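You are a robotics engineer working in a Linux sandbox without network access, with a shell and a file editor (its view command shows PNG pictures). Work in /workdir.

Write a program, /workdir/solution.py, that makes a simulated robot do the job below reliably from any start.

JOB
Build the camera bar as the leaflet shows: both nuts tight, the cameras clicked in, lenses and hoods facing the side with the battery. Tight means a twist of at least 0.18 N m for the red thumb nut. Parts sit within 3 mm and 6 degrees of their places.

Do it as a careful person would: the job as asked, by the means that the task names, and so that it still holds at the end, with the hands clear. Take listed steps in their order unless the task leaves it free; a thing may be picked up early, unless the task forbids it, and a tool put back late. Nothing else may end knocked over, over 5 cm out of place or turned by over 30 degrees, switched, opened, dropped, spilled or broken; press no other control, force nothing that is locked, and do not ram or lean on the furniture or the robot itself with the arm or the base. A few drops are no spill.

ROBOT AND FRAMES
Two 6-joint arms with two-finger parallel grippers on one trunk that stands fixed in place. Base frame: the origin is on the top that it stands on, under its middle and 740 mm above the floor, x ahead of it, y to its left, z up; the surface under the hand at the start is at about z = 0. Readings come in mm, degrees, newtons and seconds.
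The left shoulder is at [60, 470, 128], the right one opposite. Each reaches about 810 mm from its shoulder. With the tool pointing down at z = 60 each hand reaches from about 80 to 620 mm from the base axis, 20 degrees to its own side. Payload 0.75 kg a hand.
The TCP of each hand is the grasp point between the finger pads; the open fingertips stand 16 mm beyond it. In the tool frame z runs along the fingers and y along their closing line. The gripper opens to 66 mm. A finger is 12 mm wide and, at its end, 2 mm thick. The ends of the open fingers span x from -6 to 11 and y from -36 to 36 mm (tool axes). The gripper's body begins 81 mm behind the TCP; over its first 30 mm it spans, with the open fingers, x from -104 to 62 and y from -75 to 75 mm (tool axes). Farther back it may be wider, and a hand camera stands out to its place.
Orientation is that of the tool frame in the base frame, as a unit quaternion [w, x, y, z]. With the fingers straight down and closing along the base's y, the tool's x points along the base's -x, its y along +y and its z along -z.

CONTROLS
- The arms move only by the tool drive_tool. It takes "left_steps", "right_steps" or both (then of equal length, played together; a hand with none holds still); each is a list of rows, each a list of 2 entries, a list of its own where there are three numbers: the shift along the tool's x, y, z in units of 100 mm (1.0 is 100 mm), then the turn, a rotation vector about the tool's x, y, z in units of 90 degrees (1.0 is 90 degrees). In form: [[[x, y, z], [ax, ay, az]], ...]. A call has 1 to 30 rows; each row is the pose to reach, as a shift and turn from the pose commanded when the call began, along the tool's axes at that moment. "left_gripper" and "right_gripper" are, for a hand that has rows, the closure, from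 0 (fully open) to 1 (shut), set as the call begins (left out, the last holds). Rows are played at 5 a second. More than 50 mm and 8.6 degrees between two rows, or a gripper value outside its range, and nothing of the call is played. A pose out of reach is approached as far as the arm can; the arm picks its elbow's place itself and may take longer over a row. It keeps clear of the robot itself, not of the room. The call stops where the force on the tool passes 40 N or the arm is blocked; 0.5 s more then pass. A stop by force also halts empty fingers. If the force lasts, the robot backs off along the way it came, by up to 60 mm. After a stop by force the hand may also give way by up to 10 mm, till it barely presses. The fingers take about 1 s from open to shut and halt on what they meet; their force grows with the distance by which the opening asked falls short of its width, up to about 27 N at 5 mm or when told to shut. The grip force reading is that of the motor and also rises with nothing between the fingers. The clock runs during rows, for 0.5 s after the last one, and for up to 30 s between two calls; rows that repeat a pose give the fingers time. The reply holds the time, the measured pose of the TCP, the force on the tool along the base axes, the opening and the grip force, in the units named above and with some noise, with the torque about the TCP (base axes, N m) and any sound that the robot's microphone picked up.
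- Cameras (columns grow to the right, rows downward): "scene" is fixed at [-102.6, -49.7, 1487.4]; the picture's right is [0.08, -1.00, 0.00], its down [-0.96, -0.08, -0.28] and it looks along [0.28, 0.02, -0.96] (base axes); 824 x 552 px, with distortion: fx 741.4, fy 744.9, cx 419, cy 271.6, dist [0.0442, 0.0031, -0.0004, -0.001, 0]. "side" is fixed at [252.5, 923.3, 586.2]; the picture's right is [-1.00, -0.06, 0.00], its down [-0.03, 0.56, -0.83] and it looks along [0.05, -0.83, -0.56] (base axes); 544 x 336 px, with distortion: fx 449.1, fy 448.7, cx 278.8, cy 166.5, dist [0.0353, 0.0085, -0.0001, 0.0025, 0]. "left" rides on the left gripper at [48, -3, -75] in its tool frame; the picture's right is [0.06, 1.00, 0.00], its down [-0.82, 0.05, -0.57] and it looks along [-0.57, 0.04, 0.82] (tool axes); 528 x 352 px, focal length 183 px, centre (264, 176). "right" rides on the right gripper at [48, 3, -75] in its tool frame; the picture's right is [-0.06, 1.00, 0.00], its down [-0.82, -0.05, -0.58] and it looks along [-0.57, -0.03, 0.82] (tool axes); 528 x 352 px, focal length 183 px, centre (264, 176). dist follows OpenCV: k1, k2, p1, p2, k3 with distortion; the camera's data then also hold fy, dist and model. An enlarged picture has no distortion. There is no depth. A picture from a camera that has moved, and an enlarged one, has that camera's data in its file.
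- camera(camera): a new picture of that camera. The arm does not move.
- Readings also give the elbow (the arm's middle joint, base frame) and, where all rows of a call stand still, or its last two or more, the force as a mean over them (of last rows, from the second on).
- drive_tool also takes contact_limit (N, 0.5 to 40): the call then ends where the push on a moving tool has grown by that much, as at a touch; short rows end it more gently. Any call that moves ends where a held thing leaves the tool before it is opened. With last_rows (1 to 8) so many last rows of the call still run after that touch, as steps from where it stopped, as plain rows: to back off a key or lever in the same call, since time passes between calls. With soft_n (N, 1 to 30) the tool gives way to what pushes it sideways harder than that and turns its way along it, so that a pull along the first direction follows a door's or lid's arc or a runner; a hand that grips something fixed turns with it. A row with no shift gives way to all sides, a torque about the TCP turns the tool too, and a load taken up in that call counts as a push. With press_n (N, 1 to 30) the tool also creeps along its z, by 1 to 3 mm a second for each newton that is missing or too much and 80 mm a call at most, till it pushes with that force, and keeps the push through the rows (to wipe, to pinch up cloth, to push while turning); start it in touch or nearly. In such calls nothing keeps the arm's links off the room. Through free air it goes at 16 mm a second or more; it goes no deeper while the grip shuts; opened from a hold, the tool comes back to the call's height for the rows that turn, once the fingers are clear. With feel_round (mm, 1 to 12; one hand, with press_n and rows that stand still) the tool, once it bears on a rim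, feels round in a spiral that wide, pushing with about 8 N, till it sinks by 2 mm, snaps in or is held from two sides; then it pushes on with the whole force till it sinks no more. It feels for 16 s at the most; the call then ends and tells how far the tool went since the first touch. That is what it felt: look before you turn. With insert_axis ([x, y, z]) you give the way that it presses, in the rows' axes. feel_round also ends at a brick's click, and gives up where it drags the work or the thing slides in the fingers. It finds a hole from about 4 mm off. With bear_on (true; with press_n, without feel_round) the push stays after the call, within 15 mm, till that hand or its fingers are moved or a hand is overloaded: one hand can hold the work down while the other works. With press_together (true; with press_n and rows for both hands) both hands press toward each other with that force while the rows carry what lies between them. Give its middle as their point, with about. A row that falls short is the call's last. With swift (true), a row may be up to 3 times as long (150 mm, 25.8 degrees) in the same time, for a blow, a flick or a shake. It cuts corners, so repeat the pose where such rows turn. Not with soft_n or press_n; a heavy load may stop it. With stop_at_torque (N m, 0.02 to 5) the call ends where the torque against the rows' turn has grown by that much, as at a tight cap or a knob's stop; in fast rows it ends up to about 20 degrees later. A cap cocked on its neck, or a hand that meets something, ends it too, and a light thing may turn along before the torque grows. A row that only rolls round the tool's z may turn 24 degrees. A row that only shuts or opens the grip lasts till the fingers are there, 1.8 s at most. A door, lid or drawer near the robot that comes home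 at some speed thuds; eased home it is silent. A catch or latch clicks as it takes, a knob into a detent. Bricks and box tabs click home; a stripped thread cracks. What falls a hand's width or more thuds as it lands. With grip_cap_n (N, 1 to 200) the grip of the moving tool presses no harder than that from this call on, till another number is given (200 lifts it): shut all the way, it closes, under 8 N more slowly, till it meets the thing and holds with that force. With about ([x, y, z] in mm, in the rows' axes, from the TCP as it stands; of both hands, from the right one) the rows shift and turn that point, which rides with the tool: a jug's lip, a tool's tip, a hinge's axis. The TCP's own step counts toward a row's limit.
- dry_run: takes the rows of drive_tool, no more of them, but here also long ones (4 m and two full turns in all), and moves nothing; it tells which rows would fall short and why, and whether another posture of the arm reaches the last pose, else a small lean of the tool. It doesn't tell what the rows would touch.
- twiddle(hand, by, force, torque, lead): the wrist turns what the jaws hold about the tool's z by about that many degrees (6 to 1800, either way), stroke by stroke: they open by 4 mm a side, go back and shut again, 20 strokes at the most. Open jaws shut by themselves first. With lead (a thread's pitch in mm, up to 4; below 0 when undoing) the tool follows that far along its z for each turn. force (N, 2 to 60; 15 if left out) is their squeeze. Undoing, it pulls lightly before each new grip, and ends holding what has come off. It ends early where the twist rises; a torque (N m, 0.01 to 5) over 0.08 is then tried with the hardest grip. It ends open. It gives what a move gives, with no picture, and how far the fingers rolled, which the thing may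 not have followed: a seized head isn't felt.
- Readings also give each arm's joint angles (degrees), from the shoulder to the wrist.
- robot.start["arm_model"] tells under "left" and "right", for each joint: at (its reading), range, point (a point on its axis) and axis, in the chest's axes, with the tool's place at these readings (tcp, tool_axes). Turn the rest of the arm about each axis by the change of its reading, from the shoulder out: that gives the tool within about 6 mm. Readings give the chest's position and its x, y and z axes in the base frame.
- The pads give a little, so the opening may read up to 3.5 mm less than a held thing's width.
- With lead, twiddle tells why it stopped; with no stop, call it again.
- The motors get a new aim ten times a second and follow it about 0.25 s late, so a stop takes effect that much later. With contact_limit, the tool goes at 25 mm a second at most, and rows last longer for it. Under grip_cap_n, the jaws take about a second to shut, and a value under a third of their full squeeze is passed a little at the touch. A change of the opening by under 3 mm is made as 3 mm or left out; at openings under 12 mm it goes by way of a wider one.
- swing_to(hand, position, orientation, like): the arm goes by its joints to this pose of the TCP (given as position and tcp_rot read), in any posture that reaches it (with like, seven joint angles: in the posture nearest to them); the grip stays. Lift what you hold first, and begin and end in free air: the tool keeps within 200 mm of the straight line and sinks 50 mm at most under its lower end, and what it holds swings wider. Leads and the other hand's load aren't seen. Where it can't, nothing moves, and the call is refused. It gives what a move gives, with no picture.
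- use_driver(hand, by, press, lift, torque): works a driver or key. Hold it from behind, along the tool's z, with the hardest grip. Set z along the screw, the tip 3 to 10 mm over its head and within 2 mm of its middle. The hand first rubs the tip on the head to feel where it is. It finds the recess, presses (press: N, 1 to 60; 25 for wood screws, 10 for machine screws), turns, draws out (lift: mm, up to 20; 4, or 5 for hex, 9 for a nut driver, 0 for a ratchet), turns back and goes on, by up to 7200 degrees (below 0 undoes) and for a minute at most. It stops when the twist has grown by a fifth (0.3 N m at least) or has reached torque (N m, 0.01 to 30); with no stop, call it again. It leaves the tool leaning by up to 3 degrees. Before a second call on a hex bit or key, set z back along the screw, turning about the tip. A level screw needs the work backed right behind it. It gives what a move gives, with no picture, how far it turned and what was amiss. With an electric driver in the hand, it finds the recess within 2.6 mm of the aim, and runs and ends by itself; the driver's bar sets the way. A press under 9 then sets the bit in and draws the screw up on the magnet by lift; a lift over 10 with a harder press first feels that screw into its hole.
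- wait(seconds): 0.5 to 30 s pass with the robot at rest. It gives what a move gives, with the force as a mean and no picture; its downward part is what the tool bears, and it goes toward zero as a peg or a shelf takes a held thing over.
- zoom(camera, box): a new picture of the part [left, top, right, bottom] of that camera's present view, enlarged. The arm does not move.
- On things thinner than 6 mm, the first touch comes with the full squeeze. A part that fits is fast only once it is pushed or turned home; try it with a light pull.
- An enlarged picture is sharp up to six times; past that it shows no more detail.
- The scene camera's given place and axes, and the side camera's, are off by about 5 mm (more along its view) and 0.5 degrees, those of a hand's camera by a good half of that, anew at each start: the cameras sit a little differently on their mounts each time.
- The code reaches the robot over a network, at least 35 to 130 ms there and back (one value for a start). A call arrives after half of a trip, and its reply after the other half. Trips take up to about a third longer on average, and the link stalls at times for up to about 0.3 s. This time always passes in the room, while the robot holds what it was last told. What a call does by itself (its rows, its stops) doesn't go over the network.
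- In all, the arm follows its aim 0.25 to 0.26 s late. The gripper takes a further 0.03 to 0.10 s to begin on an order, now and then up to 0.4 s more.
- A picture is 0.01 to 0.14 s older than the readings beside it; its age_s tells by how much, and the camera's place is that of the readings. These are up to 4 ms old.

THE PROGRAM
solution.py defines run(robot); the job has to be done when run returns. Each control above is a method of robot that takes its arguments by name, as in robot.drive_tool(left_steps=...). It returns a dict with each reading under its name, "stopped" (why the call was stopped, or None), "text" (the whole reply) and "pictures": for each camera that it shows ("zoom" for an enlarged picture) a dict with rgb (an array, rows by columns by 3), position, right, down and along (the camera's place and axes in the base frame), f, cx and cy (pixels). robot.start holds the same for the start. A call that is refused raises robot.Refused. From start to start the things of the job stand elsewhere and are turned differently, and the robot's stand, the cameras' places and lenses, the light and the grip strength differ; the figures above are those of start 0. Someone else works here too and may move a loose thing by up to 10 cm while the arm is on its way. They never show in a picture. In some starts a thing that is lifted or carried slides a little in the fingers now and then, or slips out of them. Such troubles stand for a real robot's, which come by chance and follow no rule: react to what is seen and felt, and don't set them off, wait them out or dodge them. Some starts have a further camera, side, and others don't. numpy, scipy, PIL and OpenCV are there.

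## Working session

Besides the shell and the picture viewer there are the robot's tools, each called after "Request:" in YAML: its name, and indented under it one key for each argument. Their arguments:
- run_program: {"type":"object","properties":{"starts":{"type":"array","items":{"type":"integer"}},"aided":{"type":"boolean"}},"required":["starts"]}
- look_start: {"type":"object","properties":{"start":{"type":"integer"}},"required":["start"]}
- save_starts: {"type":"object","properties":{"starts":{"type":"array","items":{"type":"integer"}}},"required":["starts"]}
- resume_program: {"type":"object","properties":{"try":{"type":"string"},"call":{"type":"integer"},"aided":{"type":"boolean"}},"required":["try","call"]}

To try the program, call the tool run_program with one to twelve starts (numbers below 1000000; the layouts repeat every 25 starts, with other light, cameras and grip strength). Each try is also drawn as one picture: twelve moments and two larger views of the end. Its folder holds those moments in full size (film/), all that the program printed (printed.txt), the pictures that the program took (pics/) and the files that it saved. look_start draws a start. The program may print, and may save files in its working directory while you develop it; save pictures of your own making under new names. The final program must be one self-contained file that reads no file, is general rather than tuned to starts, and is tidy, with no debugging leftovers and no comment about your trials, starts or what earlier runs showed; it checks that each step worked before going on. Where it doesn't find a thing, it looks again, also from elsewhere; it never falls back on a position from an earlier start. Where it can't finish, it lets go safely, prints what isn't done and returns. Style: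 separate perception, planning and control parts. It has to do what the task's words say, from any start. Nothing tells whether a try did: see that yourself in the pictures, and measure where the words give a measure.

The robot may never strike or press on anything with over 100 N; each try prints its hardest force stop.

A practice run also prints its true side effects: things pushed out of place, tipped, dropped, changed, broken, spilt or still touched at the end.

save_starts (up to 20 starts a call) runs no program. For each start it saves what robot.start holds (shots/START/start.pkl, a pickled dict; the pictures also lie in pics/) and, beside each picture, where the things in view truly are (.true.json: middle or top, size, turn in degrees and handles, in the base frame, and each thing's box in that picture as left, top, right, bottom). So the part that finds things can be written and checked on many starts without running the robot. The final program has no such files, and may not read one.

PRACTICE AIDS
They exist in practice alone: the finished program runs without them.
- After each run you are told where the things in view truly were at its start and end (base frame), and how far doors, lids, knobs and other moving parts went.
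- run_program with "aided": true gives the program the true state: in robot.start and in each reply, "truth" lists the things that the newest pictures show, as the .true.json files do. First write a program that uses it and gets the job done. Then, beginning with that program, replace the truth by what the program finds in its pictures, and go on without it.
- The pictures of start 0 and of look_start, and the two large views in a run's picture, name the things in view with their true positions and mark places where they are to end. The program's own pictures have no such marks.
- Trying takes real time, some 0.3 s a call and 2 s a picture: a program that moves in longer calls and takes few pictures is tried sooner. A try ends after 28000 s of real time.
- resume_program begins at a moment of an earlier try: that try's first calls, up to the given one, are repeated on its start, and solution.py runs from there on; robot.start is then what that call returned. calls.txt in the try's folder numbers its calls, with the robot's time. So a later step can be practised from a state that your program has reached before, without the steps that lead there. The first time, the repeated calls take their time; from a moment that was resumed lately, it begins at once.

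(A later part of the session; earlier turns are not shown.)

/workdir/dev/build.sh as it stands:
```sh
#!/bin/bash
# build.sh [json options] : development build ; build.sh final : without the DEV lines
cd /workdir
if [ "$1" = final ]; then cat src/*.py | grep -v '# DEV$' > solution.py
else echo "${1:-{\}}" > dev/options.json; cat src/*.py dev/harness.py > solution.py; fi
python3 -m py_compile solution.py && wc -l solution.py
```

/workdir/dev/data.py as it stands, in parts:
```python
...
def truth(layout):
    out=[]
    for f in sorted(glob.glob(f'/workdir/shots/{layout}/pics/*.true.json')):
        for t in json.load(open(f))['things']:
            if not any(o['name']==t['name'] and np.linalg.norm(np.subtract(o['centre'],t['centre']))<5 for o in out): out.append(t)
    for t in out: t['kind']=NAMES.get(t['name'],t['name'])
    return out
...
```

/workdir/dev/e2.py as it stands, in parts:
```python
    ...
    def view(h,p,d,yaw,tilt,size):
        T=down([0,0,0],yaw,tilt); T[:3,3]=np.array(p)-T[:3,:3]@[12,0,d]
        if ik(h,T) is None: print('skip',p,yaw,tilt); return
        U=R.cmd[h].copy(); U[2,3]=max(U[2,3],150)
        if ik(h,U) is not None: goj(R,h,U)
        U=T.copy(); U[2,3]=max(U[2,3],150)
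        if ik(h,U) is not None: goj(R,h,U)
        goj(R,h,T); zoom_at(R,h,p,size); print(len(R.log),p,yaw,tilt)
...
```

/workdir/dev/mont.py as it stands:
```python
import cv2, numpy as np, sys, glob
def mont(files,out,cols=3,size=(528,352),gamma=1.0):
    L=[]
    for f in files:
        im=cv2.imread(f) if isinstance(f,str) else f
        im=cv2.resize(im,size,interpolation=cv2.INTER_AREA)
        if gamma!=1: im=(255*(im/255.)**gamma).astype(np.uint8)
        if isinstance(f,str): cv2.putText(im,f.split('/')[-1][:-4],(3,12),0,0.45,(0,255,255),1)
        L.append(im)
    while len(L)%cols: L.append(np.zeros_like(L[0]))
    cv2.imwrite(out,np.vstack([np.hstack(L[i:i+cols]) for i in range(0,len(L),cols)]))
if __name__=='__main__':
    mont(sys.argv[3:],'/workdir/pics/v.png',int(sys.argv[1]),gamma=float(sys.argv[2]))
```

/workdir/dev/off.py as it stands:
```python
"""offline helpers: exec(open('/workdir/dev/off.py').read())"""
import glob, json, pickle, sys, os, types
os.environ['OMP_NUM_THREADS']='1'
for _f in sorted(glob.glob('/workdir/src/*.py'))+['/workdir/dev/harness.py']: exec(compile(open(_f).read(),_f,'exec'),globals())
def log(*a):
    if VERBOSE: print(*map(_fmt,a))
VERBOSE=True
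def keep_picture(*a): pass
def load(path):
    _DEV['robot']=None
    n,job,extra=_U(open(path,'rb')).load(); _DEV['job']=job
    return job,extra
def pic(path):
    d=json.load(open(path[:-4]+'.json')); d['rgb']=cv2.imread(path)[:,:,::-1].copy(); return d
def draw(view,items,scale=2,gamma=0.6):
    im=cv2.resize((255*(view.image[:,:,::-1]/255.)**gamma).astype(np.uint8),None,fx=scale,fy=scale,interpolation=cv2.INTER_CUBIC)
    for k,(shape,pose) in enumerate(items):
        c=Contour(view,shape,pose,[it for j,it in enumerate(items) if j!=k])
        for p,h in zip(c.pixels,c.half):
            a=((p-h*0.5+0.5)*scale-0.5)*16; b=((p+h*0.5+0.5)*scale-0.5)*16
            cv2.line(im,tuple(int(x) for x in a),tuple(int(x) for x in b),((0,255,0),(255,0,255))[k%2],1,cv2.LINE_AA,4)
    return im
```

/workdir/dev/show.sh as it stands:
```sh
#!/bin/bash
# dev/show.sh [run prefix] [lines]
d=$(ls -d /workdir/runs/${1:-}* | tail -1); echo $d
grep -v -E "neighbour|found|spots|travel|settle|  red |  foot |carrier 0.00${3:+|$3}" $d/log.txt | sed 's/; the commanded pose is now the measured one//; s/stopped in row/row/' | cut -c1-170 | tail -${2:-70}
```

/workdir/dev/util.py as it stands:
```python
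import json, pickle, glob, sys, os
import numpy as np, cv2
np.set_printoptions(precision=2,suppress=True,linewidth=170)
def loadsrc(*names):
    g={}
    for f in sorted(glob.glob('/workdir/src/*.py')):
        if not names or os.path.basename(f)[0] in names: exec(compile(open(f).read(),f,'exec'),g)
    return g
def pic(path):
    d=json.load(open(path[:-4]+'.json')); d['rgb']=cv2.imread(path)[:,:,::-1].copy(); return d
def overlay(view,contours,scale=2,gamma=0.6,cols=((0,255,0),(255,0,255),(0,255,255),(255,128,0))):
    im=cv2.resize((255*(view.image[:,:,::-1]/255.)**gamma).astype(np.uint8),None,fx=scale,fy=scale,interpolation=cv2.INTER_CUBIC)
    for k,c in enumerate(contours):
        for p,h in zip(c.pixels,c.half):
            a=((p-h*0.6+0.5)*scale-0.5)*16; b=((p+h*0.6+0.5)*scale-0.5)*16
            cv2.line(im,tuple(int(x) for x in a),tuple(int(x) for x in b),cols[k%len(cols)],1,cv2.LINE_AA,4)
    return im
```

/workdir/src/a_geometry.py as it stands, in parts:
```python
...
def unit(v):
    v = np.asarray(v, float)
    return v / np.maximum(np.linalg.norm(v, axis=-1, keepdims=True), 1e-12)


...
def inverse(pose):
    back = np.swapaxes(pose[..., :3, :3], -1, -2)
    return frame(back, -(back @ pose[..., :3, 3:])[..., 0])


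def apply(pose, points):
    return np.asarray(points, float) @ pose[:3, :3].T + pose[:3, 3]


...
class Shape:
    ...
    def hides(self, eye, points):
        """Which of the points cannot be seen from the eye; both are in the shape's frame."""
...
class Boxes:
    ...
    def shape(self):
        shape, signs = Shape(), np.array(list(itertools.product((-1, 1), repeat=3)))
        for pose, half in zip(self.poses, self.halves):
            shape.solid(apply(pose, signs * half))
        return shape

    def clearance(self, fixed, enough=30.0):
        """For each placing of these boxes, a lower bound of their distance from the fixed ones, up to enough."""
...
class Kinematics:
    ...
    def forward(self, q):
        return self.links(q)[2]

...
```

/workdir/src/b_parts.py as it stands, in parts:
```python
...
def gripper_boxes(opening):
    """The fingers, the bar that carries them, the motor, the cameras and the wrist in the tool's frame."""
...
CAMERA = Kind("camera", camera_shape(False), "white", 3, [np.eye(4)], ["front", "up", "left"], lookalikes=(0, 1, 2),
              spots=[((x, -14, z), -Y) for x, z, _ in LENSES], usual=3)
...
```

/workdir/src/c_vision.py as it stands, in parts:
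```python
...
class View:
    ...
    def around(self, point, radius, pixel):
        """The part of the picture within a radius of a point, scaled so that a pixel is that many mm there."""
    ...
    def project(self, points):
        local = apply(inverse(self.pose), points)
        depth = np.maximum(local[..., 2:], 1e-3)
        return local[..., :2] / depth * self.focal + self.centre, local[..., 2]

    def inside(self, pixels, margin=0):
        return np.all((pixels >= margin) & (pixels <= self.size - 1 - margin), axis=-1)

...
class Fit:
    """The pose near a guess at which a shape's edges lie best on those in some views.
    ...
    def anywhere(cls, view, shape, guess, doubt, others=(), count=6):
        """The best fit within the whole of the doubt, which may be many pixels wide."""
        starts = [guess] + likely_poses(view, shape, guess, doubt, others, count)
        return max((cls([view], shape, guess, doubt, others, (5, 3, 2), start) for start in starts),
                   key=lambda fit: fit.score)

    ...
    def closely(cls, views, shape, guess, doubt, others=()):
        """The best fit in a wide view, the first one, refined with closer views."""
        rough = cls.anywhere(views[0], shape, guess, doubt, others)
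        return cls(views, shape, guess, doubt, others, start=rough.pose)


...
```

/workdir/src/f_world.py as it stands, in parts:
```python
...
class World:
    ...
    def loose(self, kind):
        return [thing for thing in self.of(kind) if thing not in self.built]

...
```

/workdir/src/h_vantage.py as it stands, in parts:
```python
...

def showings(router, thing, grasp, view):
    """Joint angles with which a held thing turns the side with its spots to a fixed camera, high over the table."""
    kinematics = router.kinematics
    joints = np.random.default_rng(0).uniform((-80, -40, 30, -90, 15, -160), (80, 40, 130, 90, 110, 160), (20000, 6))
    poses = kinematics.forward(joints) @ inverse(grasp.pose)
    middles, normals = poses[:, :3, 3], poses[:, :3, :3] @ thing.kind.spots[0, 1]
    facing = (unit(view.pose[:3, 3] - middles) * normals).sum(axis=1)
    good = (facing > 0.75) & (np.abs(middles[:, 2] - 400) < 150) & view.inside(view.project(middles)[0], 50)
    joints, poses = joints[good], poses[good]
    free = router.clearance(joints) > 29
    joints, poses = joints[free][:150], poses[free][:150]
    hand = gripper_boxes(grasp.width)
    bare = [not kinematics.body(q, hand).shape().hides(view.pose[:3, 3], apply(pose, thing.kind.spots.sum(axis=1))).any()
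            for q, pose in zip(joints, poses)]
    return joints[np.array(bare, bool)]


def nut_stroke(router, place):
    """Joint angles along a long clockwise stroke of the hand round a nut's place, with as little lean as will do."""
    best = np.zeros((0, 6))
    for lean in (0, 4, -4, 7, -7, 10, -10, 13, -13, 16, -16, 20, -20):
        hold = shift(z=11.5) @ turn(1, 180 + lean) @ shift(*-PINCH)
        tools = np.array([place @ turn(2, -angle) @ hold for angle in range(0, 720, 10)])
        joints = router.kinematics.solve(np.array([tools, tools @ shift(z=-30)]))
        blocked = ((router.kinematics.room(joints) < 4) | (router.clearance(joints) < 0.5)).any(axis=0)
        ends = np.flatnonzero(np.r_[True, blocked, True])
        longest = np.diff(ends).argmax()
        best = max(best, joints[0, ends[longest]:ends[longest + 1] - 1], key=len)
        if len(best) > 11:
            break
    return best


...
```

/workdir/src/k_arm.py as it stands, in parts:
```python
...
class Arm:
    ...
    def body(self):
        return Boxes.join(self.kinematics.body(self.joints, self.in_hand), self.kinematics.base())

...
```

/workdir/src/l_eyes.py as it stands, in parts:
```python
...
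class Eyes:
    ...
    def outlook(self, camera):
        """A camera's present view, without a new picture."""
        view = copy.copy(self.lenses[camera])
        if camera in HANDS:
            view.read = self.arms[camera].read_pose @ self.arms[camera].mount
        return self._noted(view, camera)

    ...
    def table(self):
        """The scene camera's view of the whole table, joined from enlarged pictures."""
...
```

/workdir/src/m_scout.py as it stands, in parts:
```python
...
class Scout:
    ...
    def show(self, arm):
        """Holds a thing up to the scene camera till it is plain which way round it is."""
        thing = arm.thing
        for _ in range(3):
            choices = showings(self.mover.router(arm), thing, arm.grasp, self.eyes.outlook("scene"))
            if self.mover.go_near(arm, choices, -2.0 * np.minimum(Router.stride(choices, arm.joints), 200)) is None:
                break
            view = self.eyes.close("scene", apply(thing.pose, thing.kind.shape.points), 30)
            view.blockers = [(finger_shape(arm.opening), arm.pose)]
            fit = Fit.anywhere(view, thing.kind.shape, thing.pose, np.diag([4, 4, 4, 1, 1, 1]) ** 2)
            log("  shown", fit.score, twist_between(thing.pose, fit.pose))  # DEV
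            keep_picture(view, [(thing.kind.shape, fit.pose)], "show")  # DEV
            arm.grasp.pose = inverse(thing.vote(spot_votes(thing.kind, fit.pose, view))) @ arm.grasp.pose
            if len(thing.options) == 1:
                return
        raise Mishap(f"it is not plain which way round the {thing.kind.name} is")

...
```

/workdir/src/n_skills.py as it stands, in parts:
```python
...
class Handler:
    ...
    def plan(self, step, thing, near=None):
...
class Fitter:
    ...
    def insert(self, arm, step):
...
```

View /workdir/start0/pics/000_scene.png

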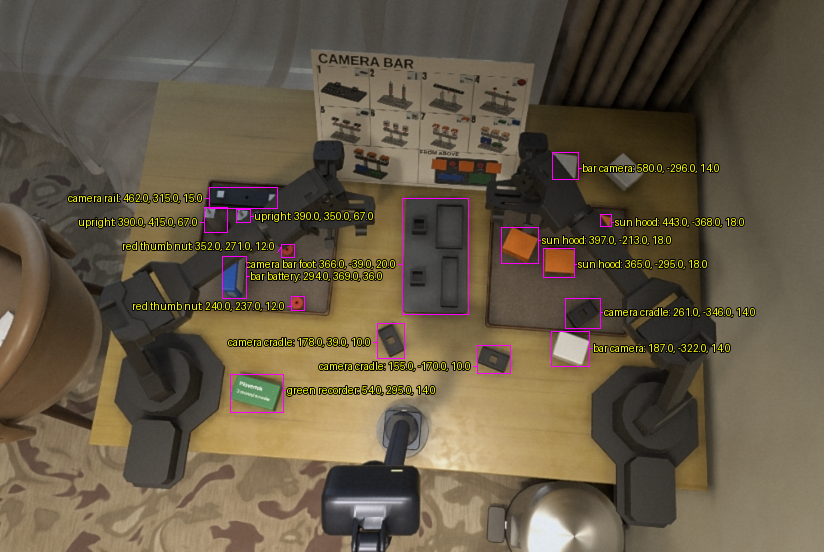

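```bash
cd /workdir; python3 - <<'E'
import json,glob
for k in range(13):
    d=json.load(open(f'shots/{k}/pics/'+[f.split('/')[-1] for f in glob.glob(f'shots/{k}/pics/*scene*.true.json')][0]))
    if k==0: print(d if not isinstance(d,list) else d[:2])
E
cat dev/data.py | head -40
```

```text
{'time_s': 0.0, 'things': [{'name': 'camera bar foot', 'centre': [366.0, -39.0, 20.0], 'size': [250.0, 132.0, 40.0], 'yaw': 3.0, 'tilt': 0, 'foot_top_z': [0.0, 40.0], 'box': [402, 198, 468, 314]}, {'name': 'upright', 'centre': [390.0, 415.0, 67.0], 'size': [20.0, 20.0, 126.0], 'yaw': -90.0, 'tilt': 0, 'foot_top_z': [4.0, 130.0], 'box': [204, 207, 227, 232]}, {'name': 'upright', 'centre': [390.0, 350.0, 67.0], 'size': [20.0, 20.0, 126.0], 'yaw': -90.0, 'tilt': 0, 'foot_top_z': [4.0, 130.0], 'box': [236, 209, 250, 222]}, {'name': 'camera rail', 'centre': [462.0, 315.0, 15.0], 'size': [268.0, 36.0, 21.0], 'yaw': -90.0, 'tilt': 0, 'foot_top_z': [4.0, 25.0], 'box': [209, 187, 277, 208]}, {'name': 'camera cradle', 'centre': [155.0, -170.0, 10.0], 'size': [59.0, 35.0, 20.0], 'yaw': -108.0, 'tilt': 0, 'foot_top_z': [0.0, 20.0], 'box': [477, 345, 510, 373]}, {'name': 'sun hood', 'centre': [443.0, -368.0, 18.0], 'size': [59.0, 50.0, 27.0], 'yaw': 163.0, 'tilt': 0, 'foot_top_z': [4.0, 31.0], 'box': [600, 214, 611, 226]}, {'name': 'camera cradle', 'centre': [178.0, 39.0, 10.0], 'size': [59.0, 35.0, 20.0], 'yaw': 30.0, 'tilt': 0, 'foot_top_z': [0.0, 20.0], 'box': [377, 323, 404, 358]}, {'name': 'sun hood', 'centre': [365.0, -295.0, 18.0], 'size': [59.0, 50.0, 27.0], 'yaw': -90.0, 'tilt': 0, 'foot_top_z': [4.0, 31.0], 'box': [543, 248, 574, 277]}, {'name': 'camera cradle', 'centre': [261.0, -346.0, 14.0], 'size': [59.0, 35.0, 20.0], 'yaw': -54.0, 'tilt': 0, 'foot_top_z': [4.0, 24.0], 'box': [565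, 298, 600, 328]}, {'name': 'sun hood', 'centre': [397.0, -213.0, 18.0], 'size': [59.0, 50.0, 27.0], 'yaw': 68.0, 'tilt': 0, 'foot_top_z': [4.0, 31.0], 'box': [501, 227, 538, 263]}, {'name': 'bar battery', 'centre': [294.0, 369.0, 36.0], 'size': [28.0, 100.0, 64.0], 'yaw': -87.0, 'tilt': 0, 'foot_top_z': [4.0, 68.0], 'box': [222, 256, 246, 298]}, {'name': 'green recorder', 'centre': [54.0, 295.0, 14.0], 'size': [90.0, 50.0, 28.0], 'yaw': -101.0, 'tilt': 0, 'foot_top_z': [0.0, 28.0], 'box': [230, 374, 283, 412]}, {'name': 'red thumb nut', 'centre': [352.0, 271.0, 12.0], 'size': [26.0, 26.0, 15.0], 'yaw': 79.0, 'tilt': 0, 'foot_top_z': [4.0, 19.0], 'box': [281, 244, 294, 257]}, {'name': 'red thumb nut', 'centre': [240.0, 237.0, 12.0], 'size': [26.0, 26.0, 15.0], 'yaw': -105.0, 'tilt': 0, 'foot_top_z': [4.0, 19.0], 'box': [291, 296, 304, 310]}, {'name': 'bar camera', 'centre': [580.0, -296.0, 14.0], 'size': [52.0, 28.0, 62.0], 'yaw': -4.0, 'tilt': 90, 'foot_top_z': [0.0, 28.0], 'box': [552, 152, 578, 179]}, {'name': 'bar camera', 'centre': [187.0, -322.0, 14.0], 'size': [52.0, 28.0, 62.0], 'yaw': 164.0, 'tilt': 90, 'foot_top_z': [0.0, 28.0], 'box': [551, 331, 589, 366]}]}
from util import *
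NAMES={'camera bar foot':'foot','upright':'upright','camera rail':'rail','camera cradle':'cradle','sun hood':'hood','red thumb nut':'nut','bar camera':'camera','bar battery':'battery','green recorder':'recorder'}
def truth(layout):
    out=[]
    for f in sorted(glob.glob(f'/workdir/shots/{layout}/pics/*.true.json')):
        for t in json.load(open(f))['things']:
            if not any(o['name']==t['name'] and np.linalg.norm(np.subtract(o['centre'],t['centre']))<5 for o in out): out.append(t)
    for t in out: t['kind']=NAMES.get(t['name'],t['name'])
    return out
def survey_set():
    for k in [0]+list(range(26,37)):
        d=f'/workdir/runs/008_start{k}/pics/'
        yield k,pic(sorted(glob.glob(d+'*scene.png'))[-1]),sorted(glob.glob(d+'*zoom.png')),truth(k%25)
def mosaic(p,tiles):
    ts=[pic(t) for t in tiles]; f=ts[0]['f']
    lo=np.min([[-t['cx']*f/t['f'],-t['cy']*f/t['f']] for t in ts],0); hi=np.max([[(t['rgb'].shape[1]-t['cx'])*f/t['f'],(t['rgb'].shape[0]-t['cy'])*f/t['f']] for t in ts],0)
    size=np.ceil(hi-lo).astype(int); acc=np.zeros((size[1],size[0],3),np.float32); w=np.zeros((size[1],size[0]),np.float32)+1e-6
    for t in ts:
        s=f/t['f']; M=np.array([[s,0,-(t['cx']-.5)*s-lo[0]-.5],[0,s,-(t['cy']-.5)*s-lo[1]-.5]])
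        h,ww=t['rgb'].shape[:2]; ramp=np.minimum.outer(np.minimum(np.arange(h),np.arange(h)[::-1]),np.minimum(np.arange(ww),np.arange(ww)[::-1])).astype(np.float32)
        W=cv2.warpAffine(ramp,M,tuple(size)); acc+=cv2.warpAffine(t['rgb'],M,tuple(size))*W[...,None]; w+=W
    return dict(ts[0],rgb=(acc/w[...,None]).round().astype(np.uint8),f=f,cx=-lo[0],cy=-lo[1])
```

```bash
cd /workdir; dev/show.sh 021 400 | cut -c1-150 | awk 'NR<4 || NR>150' | head -150; ls runs/021_start3 runs/021_start3/state
```

```text
/workdir/runs/021_start3
 313 == checkpoint nut sim 682 s, real 375 s, cpu 1 s
 313   plan nut [208.14 451.22 7.5] left cost 3.7 relay tilt 14/14 end [210 40 0] w 25.5
runs/021_start3:
calls.txt
dbg
film
film.png
lags.txt
log.txt
pics
printed.txt
replies.txt
solution.py
state

runs/021_start3/state:
313.pkl
353.pkl
434.pkl
447.pkl
472.pkl
486.pkl
505.pkl
522.pkl
540.pkl
```

```bash
cd /workdir; python3 - <<'E'
import sys; sys.path.insert(0,'dev')
from data import *
for k in range(13):
    t=truth(k)
    print(k, [(o['kind'][:4], *map(int,o['centre']), int(o['yaw']), o['tilt']) for o in t if o['kind'] in('camera','foot')])
E
dev/show.sh 021 400 | cut -c1-150 | tail -75
```

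```text
0 [('foot', 366, -39, 20, 3, 0), ('came', 580, -296, 14, -4, 90), ('came', 187, -322, 14, 164, 90)]
1 [('foot', 280, 21, 20, -88, 0), ('came', 329, -392, 18, -103, 90), ('came', 595, -303, 14, 100, 90)]
2 [('foot', 356, -27, 20, -86, 0), ('came', 109, -27, 14, -149, 90), ('came', 404, -543, 14, 111, 90)]
3 [('foot', 316, -76, 20, -172, 0), ('came', 560, -419, 14, -134, 90), ('came', 454, -309, 18, -21, 90)]
4 [('foot', 291, -58, 20, -157, 0), ('came', 491, -555, 14, 164, 90), ('came', 260, -345, 18, 66, 90)]
5 [('foot', 321, -50, 20, -93, 0), ('came', 455, -253, 35, -90, 0), ('came', 456, -410, 18, 40, 90)]
6 [('foot', 289, 34, 20, -19, 0), ('came', 276, -193, 18, -177, 90), ('came', 370, -114, 14, 91, 90)]
7 [('foot', 335, 10, 20, -90, 0), ('came', 452, 17, 14, 139, 90), ('came', 390, -526, 14, 88, 90)]
8 [('foot', 309, -8, 20, 177, 0), ('came', 214, -296, 18, 40, 90), ('came', 423, -516, 14, -32, 90)]
9 [('foot', 243, 49, 20, -173, 0), ('came', 537, -347, 14, 118, 90), ('came', 516, -257, 14, 60, 90)]
10 [('foot', 313, -44, 20, -89, 0), ('came', 388, -241, 18, -102, 90), ('came', 455, -383, 18, 114, 90)]
11 [('foot', 333, -44, 20, -94, 0), ('came', 259, -270, 18, -173, 90), ('came', 439, -324, 18, 177, 90)]
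12 [('foot', 335, 10, 20, -90, 0), ('came', 370, -195, 18, -44, 90), ('came', 462, -24, 14, 78, 90)]
 438   inspect cradle 0.80 239.02 [0 0 -0.09 -0.13 -0.2 -0.34]
 438   plan cradle [121.76 45.27 9.91] right cost 0.0 last tilt 0/1 end [427 -96 126] w 34.8
 441   inspect cradle 0.79 237.07 [0.04 0.07 -0.38 0.11 0.21 0.2]
 443   grip 34.30 34.80 [-0.65 0.33 -0.58 -0.25 -0.14 0.16]
 446   held 0.76 231.82 [-1.25 0.12 0.04 -0.01 -0.42 -0.1]
 447 == checkpoint over cradle sim 1027 s, real 830 s, cpu 22 s
 449   held 0.74 231.71 [-0.06 0.01 0.16 -0.36 0.13 0.03]
 449   build 0.76 132.74 [-0.63 0.15 -1.51 -0.17 0.58 0.18]
 449   carrier 0.70 37.85 [-0.41 -0.2 0.07 0 -0.04 0.14]
 449   line up 0.77 1.33
 457   landed [0 0] [0.8 -0.09 2.6] [7.3 7.7 7.3]
 458   landed [0 0] [1.69 0.05 2.14] [-2.2 -5.4 10.6]
 466   landed [-0.4 0] [-1.68 0.36 0.28] [5.6 8.8 5.3]
 467   landed [-0.4 0] [-1.23 -0.4 -6.59] [0 2.6 10.7]
 468   down [0.17 0.06 2.08 0.29 -0.27 -0.14] [4.5 2.9 18.7]
 472   build 0.75 267.93 [-0.21 -0.16 0.24 -0.23 0.4 0.15]
 472   seat 0.80 215.70 [0.04 0.9 3.1 2.01 0.6 -0.11]
 472 == checkpoint cradle sim 1063 s, real 887 s, cpu 23 s
 472   plan cradle [69.15 -250.66 10.01] right cost 0.1 last tilt 4/4 end [319 -111 125] w 34.8
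 472   plan cradle [432.29 -457.74 14.01] right cost 3.4 relay tilt 0/0 end [390 -420 4] w 58.8
 475   inspect cradle 0.80 235.36 [0.56 0.06 0.39 -0.29 0.18 -0.06]
 475   plan cradle [69.74 -250.56 10.39] right cost 0.2 last tilt 5/4 end [319 -111 125] w 34.8
 478   inspect cradle 0.78 228.49 [0.06 0.07 0.34 -0.07 -0.06 0.01]
 481   grip 34.30 34.80 [0.18 0.26 0.21 0.19 0.03 0.2]
 484   held 0.75 224.53 [-1.78 0 0.49 -0.01 -0.18 0.01]
 486 == checkpoint over cradle sim 1094 s, real 922 s, cpu 28 s
 488   held 0.75 211.31 [-0.04 0.13 0.13 -0.39 0.23 0.01]
 488   build 0.76 257.10 [1.17 0.12 0.83 0.23 -0.44 -0.18]
 488   carrier 0.74 39.25 [0.44 0.02 0.15 -0.04 0.05 0.1]
 488   line up 2.61 0.63
 491   held 0.76 212.09 [-0.03 -0.05 -0.02 0.15 -0.03 0.01]
 491   build 0.75 267.59 [-0.24 -0.11 0.55 -0.22 -0.06 -0]
 491   carrier 0.67 49.67 [-0.25 -0.09 0.12 -0.03 0.06 -0.08]
 491   line up 3.21 0.73
 494   held 0.74 214.44 [-0.07 0.09 0.09 -0.09 -0.04 -0]
 494   build 0.77 254.40 [0.09 0.17 -0.22 0.06 0.07 0.08]
 494   carrier 0.78 37.23 [-0.11 -0.08 0.07 -0.02 -0.02 -0.01]
 494   line up 0.46 0.29
 499   landed [0 0] [-0.13 -0.41 -2.46] [5 7.5 1.2]
 500   landed [0 0] [-0.85 0.07 -7.7] [-0.7 -0.1 4.1]
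 501   down [-0.26 0.16 0.08 0.07 -0.1 -0.07] [3.6 6.9 2.7]
 505   build 0.76 301.16 [0 0.11 -0.42 0.11 -0.48 -0.19]
 505   seat 0.79 199.76 [-0.32 -0.3 -0.01 0.8 0.17 0.28]
 505 == checkpoint cradle sim 1117 s, real 955 s, cpu 30 s
 505   plan cradle [432.29 -457.74 14.01] right cost 3.4 relay tilt 0/0 end [390 -420 4] w 58.8
 508   inspect cradle 0.81 291.18 [0.25 0.87 0.08 0.29 0.07 0.19]
 508   plan cradle [432.56 -456.92 14.08] right cost 4.0 last tilt 10/9 end [209 -128 126] w 34.8
 511   inspect cradle 0.80 259.62 [-0.33 0.1 -0.13 0.33 -0.08 -0.01]
 511   plan cradle [432.21 -456.88 13.87] right cost 2.8 last tilt 4/4 end [209 -128 126] w 34.8
 514   inspect cradle 0.83 246.09 [0.14 0.08 -0.2 0.03 -0 -0.02]
 517   grip 34.30 34.80 [1.05 -0.08 -0.31 0.06 0.07 -0.18]
 520   held 0.79 261.39 [0.21 0.34 0.14 -0.15 0.56 0.07]
 522 == checkpoint over cradle sim 1149 s, real 986 s, cpu 33 s
 524   held 0.78 268.80 [-0.29 -0.08 0.14 -0.13 -0.66 0.16]
 524   build 0.85 133.80 [-0.28 -0.68 0.3 0.02 0.18 -0.24]
 524   carrier 0.80 20.44 [0.05 -0.13 0.03 -0.02 0.07 -0.11]
 524   line up 3.37 0.75
 527   held 0.77 264.15 [-0.04 -0.09 0.07 0.07 -0.11 0.06]
 527   build 0.81 152.86 [-0.13 0.38 0.04 0.03 0.01 -0.01]
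 527   carrier 0.82 31.68 [-0.07 -0.13 -0.02 -0.01 -0.08 -0.13]
 527   line up 1.20 0.18
 535   landed [0 0] [-0.9 0.31 -3.14] [-2 1.5 13.7]
 536   down [-0.61 -0.15 -0.49 -0.07 0.09 -0.44] [-1.8 -3.2 13.6]
 540   build 0.79 201.97 [0.34 0.79 -0.39 0.16 -0.13 0.44]
 540   seat 0.82 219.28 [0.05 -0.13 0.36 1.9 0.37 -0.69]
 540 == checkpoint camera sim 1170 s, real 1013 s, cpu 36 s
 540   plan camera [319.66 -541.96 14.01] right cost 8.3 relay tilt 0/0 end [361 -260 18] w 52
 540   plan camera [558.52 -419.47 13.99] right cost 7.3 relay tilt 29/59 end [110 -140 0] w 52
 540   plan camera [450.95 -309.11 18.01] right cost 7.8 relay tilt 30/59 end [110 -140 0] w 52
 544   inspect camera 0.84 93.39 [-0.15 1.59 0.1 0.08 -0.12 -0.56]
 544   plan camera [558.16 -418.1 14.12] right cost 7.4 relay tilt 29/59 end [110 -140 0] w 52
 547   inspect camera 0.85 93.87 [-0.06 -0.24 0.11 0.1 -0.11 -0.04]
 551   grip 51.10 52.00 [-0.6 0.28 -2.14 -0.04 0.13 0.14]
 554   held 0.86 90.36 [0.66 0.1 0.1 0.14 0.2 0.01]
 554 NOT DONE it is not plain which way round the camera is
```

```bash
cd /workdir; python3 - <<'E'
import re
p='src/h_vantage.py'; s=open(p).read()
old=s[s.index('def showings'):s.index('def nut_stroke')]
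new='''def showings(router, thing, grasp, view):
    """Joint angles with which a held thing turns the side with its spots to a fixed camera, high over the table."""
    kinematics = router.kinematics
    joints = np.random.default_rng(0).uniform((-90, -40, 26, -100, 12, -160), (90, 25, 90, 100, 80, 160), (40000, 6))
    poses = kinematics.forward(joints) @ inverse(grasp.pose)
    middles, normals = poses[:, :3, 3], poses[:, :3, :3] @ thing.kind.spots[0, 1]
    facing = (unit(view.pose[:3, 3] - middles) * normals).sum(axis=1)
    good = (facing > 0.7) & (middles[:, 0] > 160) & (middles[:, 2] < 860) & view.inside(view.project(middles)[0], 70)
    joints, poses = joints[good], poses[good]
    free = router.clearance(joints) > 29
    joints, poses = joints[free][:150], poses[free][:150]
    hand = gripper_boxes(grasp.width)
    bare = [not kinematics.body(q, hand).shape().hides(view.pose[:3, 3], apply(pose, thing.kind.spots.sum(axis=1))).any()
            for q, pose in zip(joints, poses)]
    return joints[np.array(bare, bool)]


'''
s=s.replace(old,new); open(p,'w').write(s)
p='src/m_scout.py'; s=open(p).read()
s=s.replace('''            fit = Fit.anywhere(view, thing.kind.shape, thing.pose, np.diag([4, 4, 4, 1, 1, 1]) ** 2)
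''','''            fit = Fit.closely([view.around(thing.middle, 80, 0.7), view], thing.kind.shape, thing.pose, np.diag([5, 5, 4, 1, 1, 1]) ** 2)
''')
open(p,'w').write(s)
E
cat > dev/t21.py <<'E'
exec(open('/workdir/dev/off.py').read())
job,_=load('runs/021_start3/state/540.pkl')
w=job.world; step=[s for s in w.steps if s.thing is None][0]
for thing in w.loose(CAMERA):
    t=job.handler.plan(step,thing); arm=job.arms[t.hand]; old=thing.pose
    arm.thing,arm.grasp=thing,t.grasp
    router=job.mover.router(arm); view=job.scout.eyes.outlook('scene'); k=arm.kinematics
    t0=_time.time(); j=showings(router,thing,t.grasp,view); print(len(j),_time.time()-t0); print(j[:4], k.forward(j[:4])[:,:3,3])
    arm.thing=None
E
python3 dev/t21.py
```

```text
  plan camera [319.66 -541.96 14.01] right cost 8.3 relay tilt 0/0 end [361 -260 18] w 52
24 0.10924577713012695
[[  27.93   -6.7    42.2    98.63   72.41   90.27]
 [  60.39   -9.19   41.21   40.84   24.94   89.55]
 [  36.58  -11.13   47.92   83.99   47.88 -130.64]
 [  48.16   -4.09   27.67   44.34   38.4   -94.48]] [[ 166.35 -210.36  742.02]
 [ 180.01 -169.84  806.85]
 [ 200.57 -194.3   770.85]
 [ 206.71 -192.52  813.05]]
  plan camera [558.52 -419.47 13.99] right cost 7.3 relay tilt 29/59 end [110 -140 0] w 52
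89 0.26842641830444336
[[  40.64   -3.39   30.5    68.38   40.43  -34.41]
 [  47.78    2.89   49.8    91.19   46.   -108.44]
 [  54.93   -5.39   62.09   93.     33.35  -97.87]
 [  61.12   -0.88   59.95   95.6    17.81 -115.14]] [[ 211.64 -194.94  810.19]
 [ 245.32  -66.02  691.39]
 [ 218.81  -69.7   692.26]
 [ 243.04  -31.94  684.57]]
  plan camera [450.95 -309.11 18.01] right cost 7.8 relay tilt 30/59 end [110 -140 0] w 52
85 0.28666043281555176
[[  40.64   -3.39   30.5    68.38   40.43  -34.41]
 [  47.78    2.89   49.8    91.19   46.   -108.44]
 [  54.93   -5.39   62.09   93.     33.35  -97.87]
 [  61.12   -0.88   59.95   95.6    17.81 -115.14]] [[ 211.64 -194.94  810.19]
 [ 245.32  -66.02  691.39]
 [ 218.81  -69.7   692.26]
 [ 243.04  -31.94  684.57]]
```

```bash
cd /workdir; dev/build.sh '{"stop":"hood","resume":"/workdir/runs/021_start3/state/540.pkl"}'
```

```text
2421 solution.py
```

Request:
resume_program:
  try: "021_start3"
  call: 540

```text
start 3: the program ran to its end; ended at 1447 s after 133 calls; force stops 0; side effects: none; picture: runs/022_start3/film.png
truly, at the start (base frame, mm): camera bar foot middle [316.0, -76.0, 20.0], turned -172.0 degrees; upright middle [390.0, 365.0, 67.0], turned -90.0 degrees; upright middle [390.0, 300.0, 67.0], turned -90.0 degrees; camera rail middle [462.0, 265.0, 15.0], turned -90.0 degrees; camera cradle middle [126.0, 46.0, 10.0], turned -82.0 degrees; sun hood middle [163.0, -299.0, 14.0], turned 107.0 degrees; camera cradle middle [435.0, -457.0, 14.0], turned -168.0 degrees; sun hood middle [365.0, -345.0, 18.0], turned -90.0 degrees; camera cradle middle [73.0, -250.0, 10.0], turned -146.0 degrees; sun hood middle [271.0, -358.0, 18.0], turned 166.0 degrees; bar battery middle [287.0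, 370.0, 36.0], turned -106.0 degrees; green recorder middle [256.0, 204.0, 18.0], turned -92.0 degrees; red thumb nut middle [355.0, 213.0, 12.0], turned -161.0 degrees; red thumb nut middle [214.0, 452.0, 8.0], turned -39.0 degrees; bar camera middle [560.0, -419.0, 14.0], turned -134.0 degrees; bar camera middle [454.0, -309.0, 18.0], turned -21.0 degrees
truly, at the end (base frame, mm): camera bar foot middle [316.0, -76.0, 20.0], turned -172.0 degrees; upright middle [266.0, -120.0, 77.0], turned -174.0 degrees; upright middle [377.0, -104.0, 77.0], turned 97.0 degrees; camera rail middle [322.0, -112.0, 124.0], turned 9.0 degrees; camera cradle middle [431.0, -95.0, 136.0], turned 11.0 degrees; sun hood middle [163.0, -299.0, 14.0], turned 107.0 degrees; camera cradle middle [214.0, -129.0, 136.0], turned 8.0 degrees; sun hood middle [365.0, -345.0, 18.0], turned -90.0 degrees; camera cradle middle [322.0, -112.0, 136.0], turned 11.0 degrees; sun hood middle [271.0, -358.0, 18.0], turned 166.0 degrees; bar battery middle [287.0, 370.0, 36.0], turned -106.0 degrees; green recorder middle [256.0, 204.0, 18.0], turned -92.0 degrees; red thumb nut middle [377.0, -104.0, 133.0], turned 84.0 degrees; red thumb nut middle [266.0, -120.0, 133.0], turned 7.0 degrees; bar camera middle [431.0, -95.0, 168.0], turned -169.0 degrees; bar camera middle [322.0, -112.0, 168.0], turned -169.0 degrees
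Not done: the camera is not where it was
```

```bash
cd /workdir; dev/show.sh 022 400 | cut -c1-150; grep spots runs/022_start3/log.txt; ls runs/022_start3/dbg
```

```text
/workdir/runs/022_start3
 540 == checkpoint camera sim 1170 s, real 497 s, cpu 1 s
 540   plan camera [319.66 -541.96 14.01] right cost 8.3 relay tilt 0/0 end [361 -260 18] w 52
 540   plan camera [558.52 -419.47 13.99] right cost 7.3 relay tilt 29/59 end [110 -140 0] w 52
 540   plan camera [450.95 -309.11 18.01] right cost 7.8 relay tilt 30/59 end [110 -140 0] w 52
 545   inspect camera 0.84 93.36 [0.07 1.62 0.19 0.17 -0.04 -0.58]
 545   plan camera [558.37 -418.08 14.14] right cost 7.4 relay tilt 30/59 end [110 -140 0] w 52
 548   inspect camera 0.84 94.15 [-0.33 -0.28 0.38 0.15 -0.06 0.05]
 552   grip 51.10 52.00 [2.06 -0.88 1.32 -0.16 -0.5 -0.18]
 555   held 0.85 85.16 [-0.47 0.34 -2.12 -0.12 -0.05 0.21]
 557   shown 0.84 [-0.65 5.7 2.71 -0.46 -0.13 -0.27]
 557   plan camera [221.01 -227.39 714.11] right cost 8.9 relay tilt -/29 end [446 -373 18] w 52
 560   held 0.86 84.25 [0.1 0.01 -0.28 -0.43 -0.32 -0.16]
 566   inspect camera 0.87 94.07 [1.13 -0.65 0.54 -0.03 0.17 0.03]
 566   plan camera [431.65 -400.4 18.6] right cost 5.9 last tilt 44/44 end [427 -95 139] w 52
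 569   inspect camera 0.82 88.15 [0.34 -0.45 1.12 0.42 -0.12 0.25]
 569   plan camera [432.11 -400.91 18.89] right cost 6.0 last tilt 45/44 end [427 -95 139] w 52
 572   inspect camera 0.83 86.98 [-0.19 0.01 0.9 0.36 -0.1 0.01]
 575   grip 51.10 52.00 [1.13 -0.63 0.33 -0.63 -0.49 0.14]
 578   held 0.83 114.55 [0.1 -0.3 -0.14 0.59 0.3 0.57]
 579 == checkpoint over camera sim 1256 s, real 580 s, cpu 21 s
 581   held 0.84 91.38 [0.25 0.18 -0.09 -0.16 0.25 -0.05]
 581   build 0.78 176.75 [-0.14 -0.02 -0.42 0.04 0.11 -0.01]
 581   carrier 0.80 80.03 [0.02 0.02 -0.01 0.03 0 -0.04]
 581   line up 1.58 0.50
 585   landed [0 0] [-0.07 -0.7 -4.77] [1.4 0.5 1.8]
 586   down [0.59 1.15 -0.45 0.84 0.34 -0.17] [2.8 -1.1 10.9]
 586 == checkpoint camera in sim 1265 s, real 591 s, cpu 22 s
 587     ! drive_tool None ['heard: snap']
 587   pressed [0.84 3.21 -2.85 2.97 0.26 -0.98] [-2.7 -5.6 27.4]
 592   build 0.66 244.88 [-1.39 -0.56 1.5 -0.25 0.61 0.41]
 592   seat 0.83 60.83 [-0.03 0.48 -1.02 -0.39 -0.13 2.26]
 592 == checkpoint camera sim 1272 s, real 607 s, cpu 23 s
 592   plan camera [319.66 -541.96 14.01] right cost 8.4 relay tilt 0/0 end [361 -260 18] w 52
 592   plan camera [451.15 -309.08 18.3] right cost 7.7 relay tilt 29/59 end [110 -140 0] w 52
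 596   inspect camera 0.86 94.51 [-0.56 0.5 0.56 0.15 -0.01 -0.07]
 596   plan camera [450.62 -308.6 18.64] right cost 7.7 relay tilt 29/59 end [110 -140 0] w 52
 599   inspect camera 0.87 94.11 [0.19 -0.17 0.72 0.09 0.04 0.02]
 601   grip 51.10 52.00 [0.85 0.58 0.35 0.13 -0.04 0.03]
 604   held 0.85 80.43 [-0.75 0.06 0.15 0.1 -0.14 -0.32]
 606   shown 0.82 [-0.36 4.72 1.24 -0.12 -0.08 -0.06]
 606   plan camera [296.34 -117.66 607.1] right cost 9.3 relay tilt -/30 end [361 -260 18] w 52
 609   held 0.87 84.08 [-0 0.02 0.08 0.08 -0.07 0.04]
 615   inspect camera 0.87 94.01 [0.08 -0.21 0.36 0 0.13 0.11]
 615   plan camera [330.53 -259.47 18.43] right cost 5.0 last tilt 51/38 end [319 -111 138] w 52
 618   inspect camera 0.76 84.18 [2.17 0.64 0 -0.1 0.89 -0.26]
 618   plan camera [332.71 -258.69 18.48] right cost 5.2 last tilt 51/38 end [319 -111 138] w 52
 621   inspect camera 0.80 89.98 [-2.11 -0.24 0.63 0.07 -0.15 0.3]
 624   grip 51.10 52.00 [-0.25 -0.1 0.53 0.16 0.25 -0.05]
 627   held 0.83 109.60 [0.19 0.23 -0.47 0.19 0.11 -0.13]
 628 == checkpoint over camera sim 1352 s, real 702 s, cpu 41 s
 630   held 0.85 89.41 [0.18 -0.09 -0.1 0.03 0.05 0.07]
 630   build 0.78 202.79 [1.82 -0.36 -2 -0.24 -1.16 -0.52]
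 630   carrier 0.73 89.67 [-0.06 -0.17 0.01 -0.1 -0.02 0.47]
 630   line up 0.94 1.61
 635   landed [0 0] [-0.47 -0.54 -5.42] [1.7 0.4 2.7]
 636   down [0.57 1.19 1.87 0.81 0.34 -0.39] [1.9 -0.9 14.9]
 636 == checkpoint camera in sim 1364 s, real 719 s, cpu 42 s
 637     ! drive_tool None ['heard: snap']
 637   pressed [-0.01 3.63 0.11 2.88 0.09 -1.14] [-0.8 -6 30]
 642   build 0.69 364.33 [-1.64 0.74 -0.55 0.11 0.74 0.37]
 642   seat 0.84 67.61 [0.06 1.03 2.7 0.46 0.27 1.52]
 642 == checkpoint camera sim 1370 s, real 730 s, cpu 43 s
 642   plan camera [319.66 -541.96 14.01] right cost 9.8 relay tilt 0/0 end [139 40 14] w 52
 646   inspect camera 0.84 91.24 [0.68 1.24 0.68 -0.14 -0.06 0.09]
 646   plan camera [320.38 -540.7 14.76] right cost 10.0 relay tilt 0/0 end [139 40 14] w 52
 649   inspect camera 0.85 91.18 [-0.03 0.01 0.66 0.03 -0.01 0.04]
 651   grip 51.10 52.00 [0.36 0.93 0.18 0.25 -0.02 -0.18]
 654   held 0.84 81.64 [-1.2 -0.07 0.05 -0.11 -0.26 0.18]
 656   shown 0.84 [-0.06 5.69 3.2 -0.53 -0.13 -0.33]
 656   plan camera [192.75 -191.17 776.12] right cost 9.6 relay tilt -/0 end [139 40 14] w 52
 660   held 0.85 86.77 [-0.02 0.13 -0.14 -0.04 0.1 -0.02]
 666   inspect camera 0.84 91.50 [-0.1 -0.11 0.3 -0.01 -0.13 0.08]
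 666   plan camera [170.28 40.07 14.37] left cost 6.6 relay tilt 44/44 end [150 60 0] w 52
 673   inspect camera 0.07 84.07 [-3.26 -8.59 0.13 -0.13 0.02 -4.82]
 673 NOT DONE the camera is not where it was
 545    spots camera 1 [0 0.01 0.04]
 545    spots camera 3 [0.05 0.1 0.03]
 548    spots camera 1 [0 0.02 0.05]
 548    spots camera 3 [0.06 0.13 0.05]
 557    spots camera 0 [0.02 0 2.37]
 557    spots camera 2 [2.37 1.95 1.8]
 566    spots camera 1 [0.7 0.41 0]
 566    spots camera 3 [0.17 0.63 0.68]
 569    spots camera 1 [0 0 0.02]
 569    spots camera 3 [0.02 0.04 0.02]
 572    spots camera 1 [0 0.01 0.02]
 572    spots camera 3 [0.01 0.05 0]
 596    spots camera 1 [0.08 0.65 0.81]
 596    spots camera 3 [0.79 0.34 0]
 599    spots camera 1 [0.16 0.6 0.68]
 599    spots camera 3 [0.74 0.52 0]
 606    spots camera 0 [0.01 0 2.4]
 606    spots camera 2 [2.48 2.47 2.46]
 615    spots camera 1 [0.03 0.1 0.08]
 615    spots camera 3 [0.06 0 0.01]
 618    spots camera 1 [0 0.01]
 618    spots camera 3 [0.01 0.02 0]
 646    spots camera 1 [0.41 0.35 0]
 646    spots camera 3 [0.35 0.44 0.41]
 649    spots camera 1 [0.28 0 0.04]
 649    spots camera 3 [0.28 0.29 0.22]
 656    spots camera 0 [0.03 0 2.35]
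 656    spots camera 2 [2.46 2.62 2.44]
 666    spots camera 1 [0.04 0 0]
 666    spots camera 3 [0.3 0.03 0.03]
0545_see.jpg
0548_see.jpg
0555_held.jpg
0557_show.jpg
0560_held.jpg
0566_see.jpg
0569_see.jpg
0572_see.jpg
0578_held.jpg
0581_aim.jpg
0592_seat.jpg
0596_see.jpg
0599_see.jpg
0604_held.jpg
0606_show.jpg
0609_held.jpg
0615_see.jpg
0618_see.jpg
0621_see.jpg
0627_held.jpg
0630_aim.jpg
0642_seat.jpg
0646_see.jpg
0649_see.jpg
0654_held.jpg
0656_show.jpg
0660_held.jpg
0666_see.jpg
0673_see.jpg
```

View /workdir/runs/022_start3/film.png

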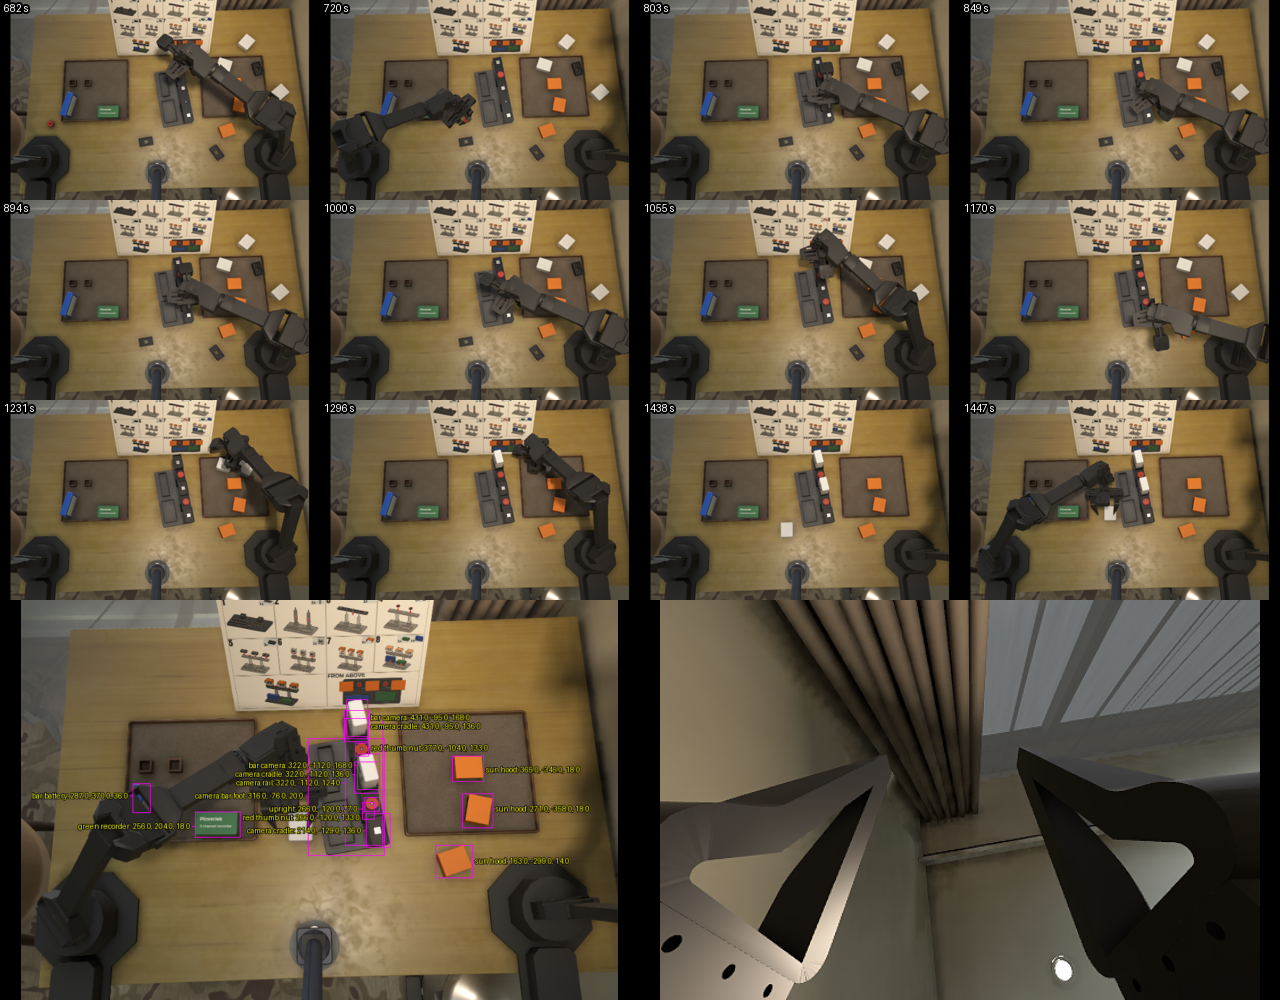

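```bash
cd /workdir/runs/022_start3; tail -12 log.txt | cut -c1-200; tail -8 calls.txt; python3 ../../dev/mont.py 3 1 dbg/0557_show.jpg dbg/0656_show.jpg dbg/0642_seat.jpg dbg/0666_see.jpg dbg/0673_see.jpg $(ls pics/*left.png | tail -1)
```

```text
 656    spots camera 2 [2.46 2.62 2.44]
 656   plan camera [192.75 -191.17 776.12] right cost 9.6 relay tilt -/0 end [139 40 14] w 52
 656   travel right [78 39 65 -1 77 78] 2
 660   held 0.85 86.77 [-0.02 0.13 -0.14 -0.04 0.1 -0.02]
 666   inspect camera 0.84 91.50 [-0.1 -0.11 0.3 -0.01 -0.13 0.08]
 666    spots camera 1 [0.04 0 0]
 666    spots camera 3 [0.3 0.03 0.03]
 666   plan camera [170.28 40.07 14.37] left cost 6.6 relay tilt 44/44 end [150 60 0] w 52
 666   travel right [8 -5 35 0 30 0] 2
 668   travel left [-54 42 64 -35 101 128] 2
 673   inspect camera 0.07 84.07 [-3.26 -8.59 0.13 -0.13 0.02 -4.82]
 673 NOT DONE the camera is not where it was
666 1429.1 s zoom
667 1437.2 s drive_tool
668 1438.0 s drive_tool
669 1438.9 s swing_to
670 1445.5 s drive_tool
671 1446.7 s drive_tool
672 1446.8 s camera
673 1447.0 s zoom
```

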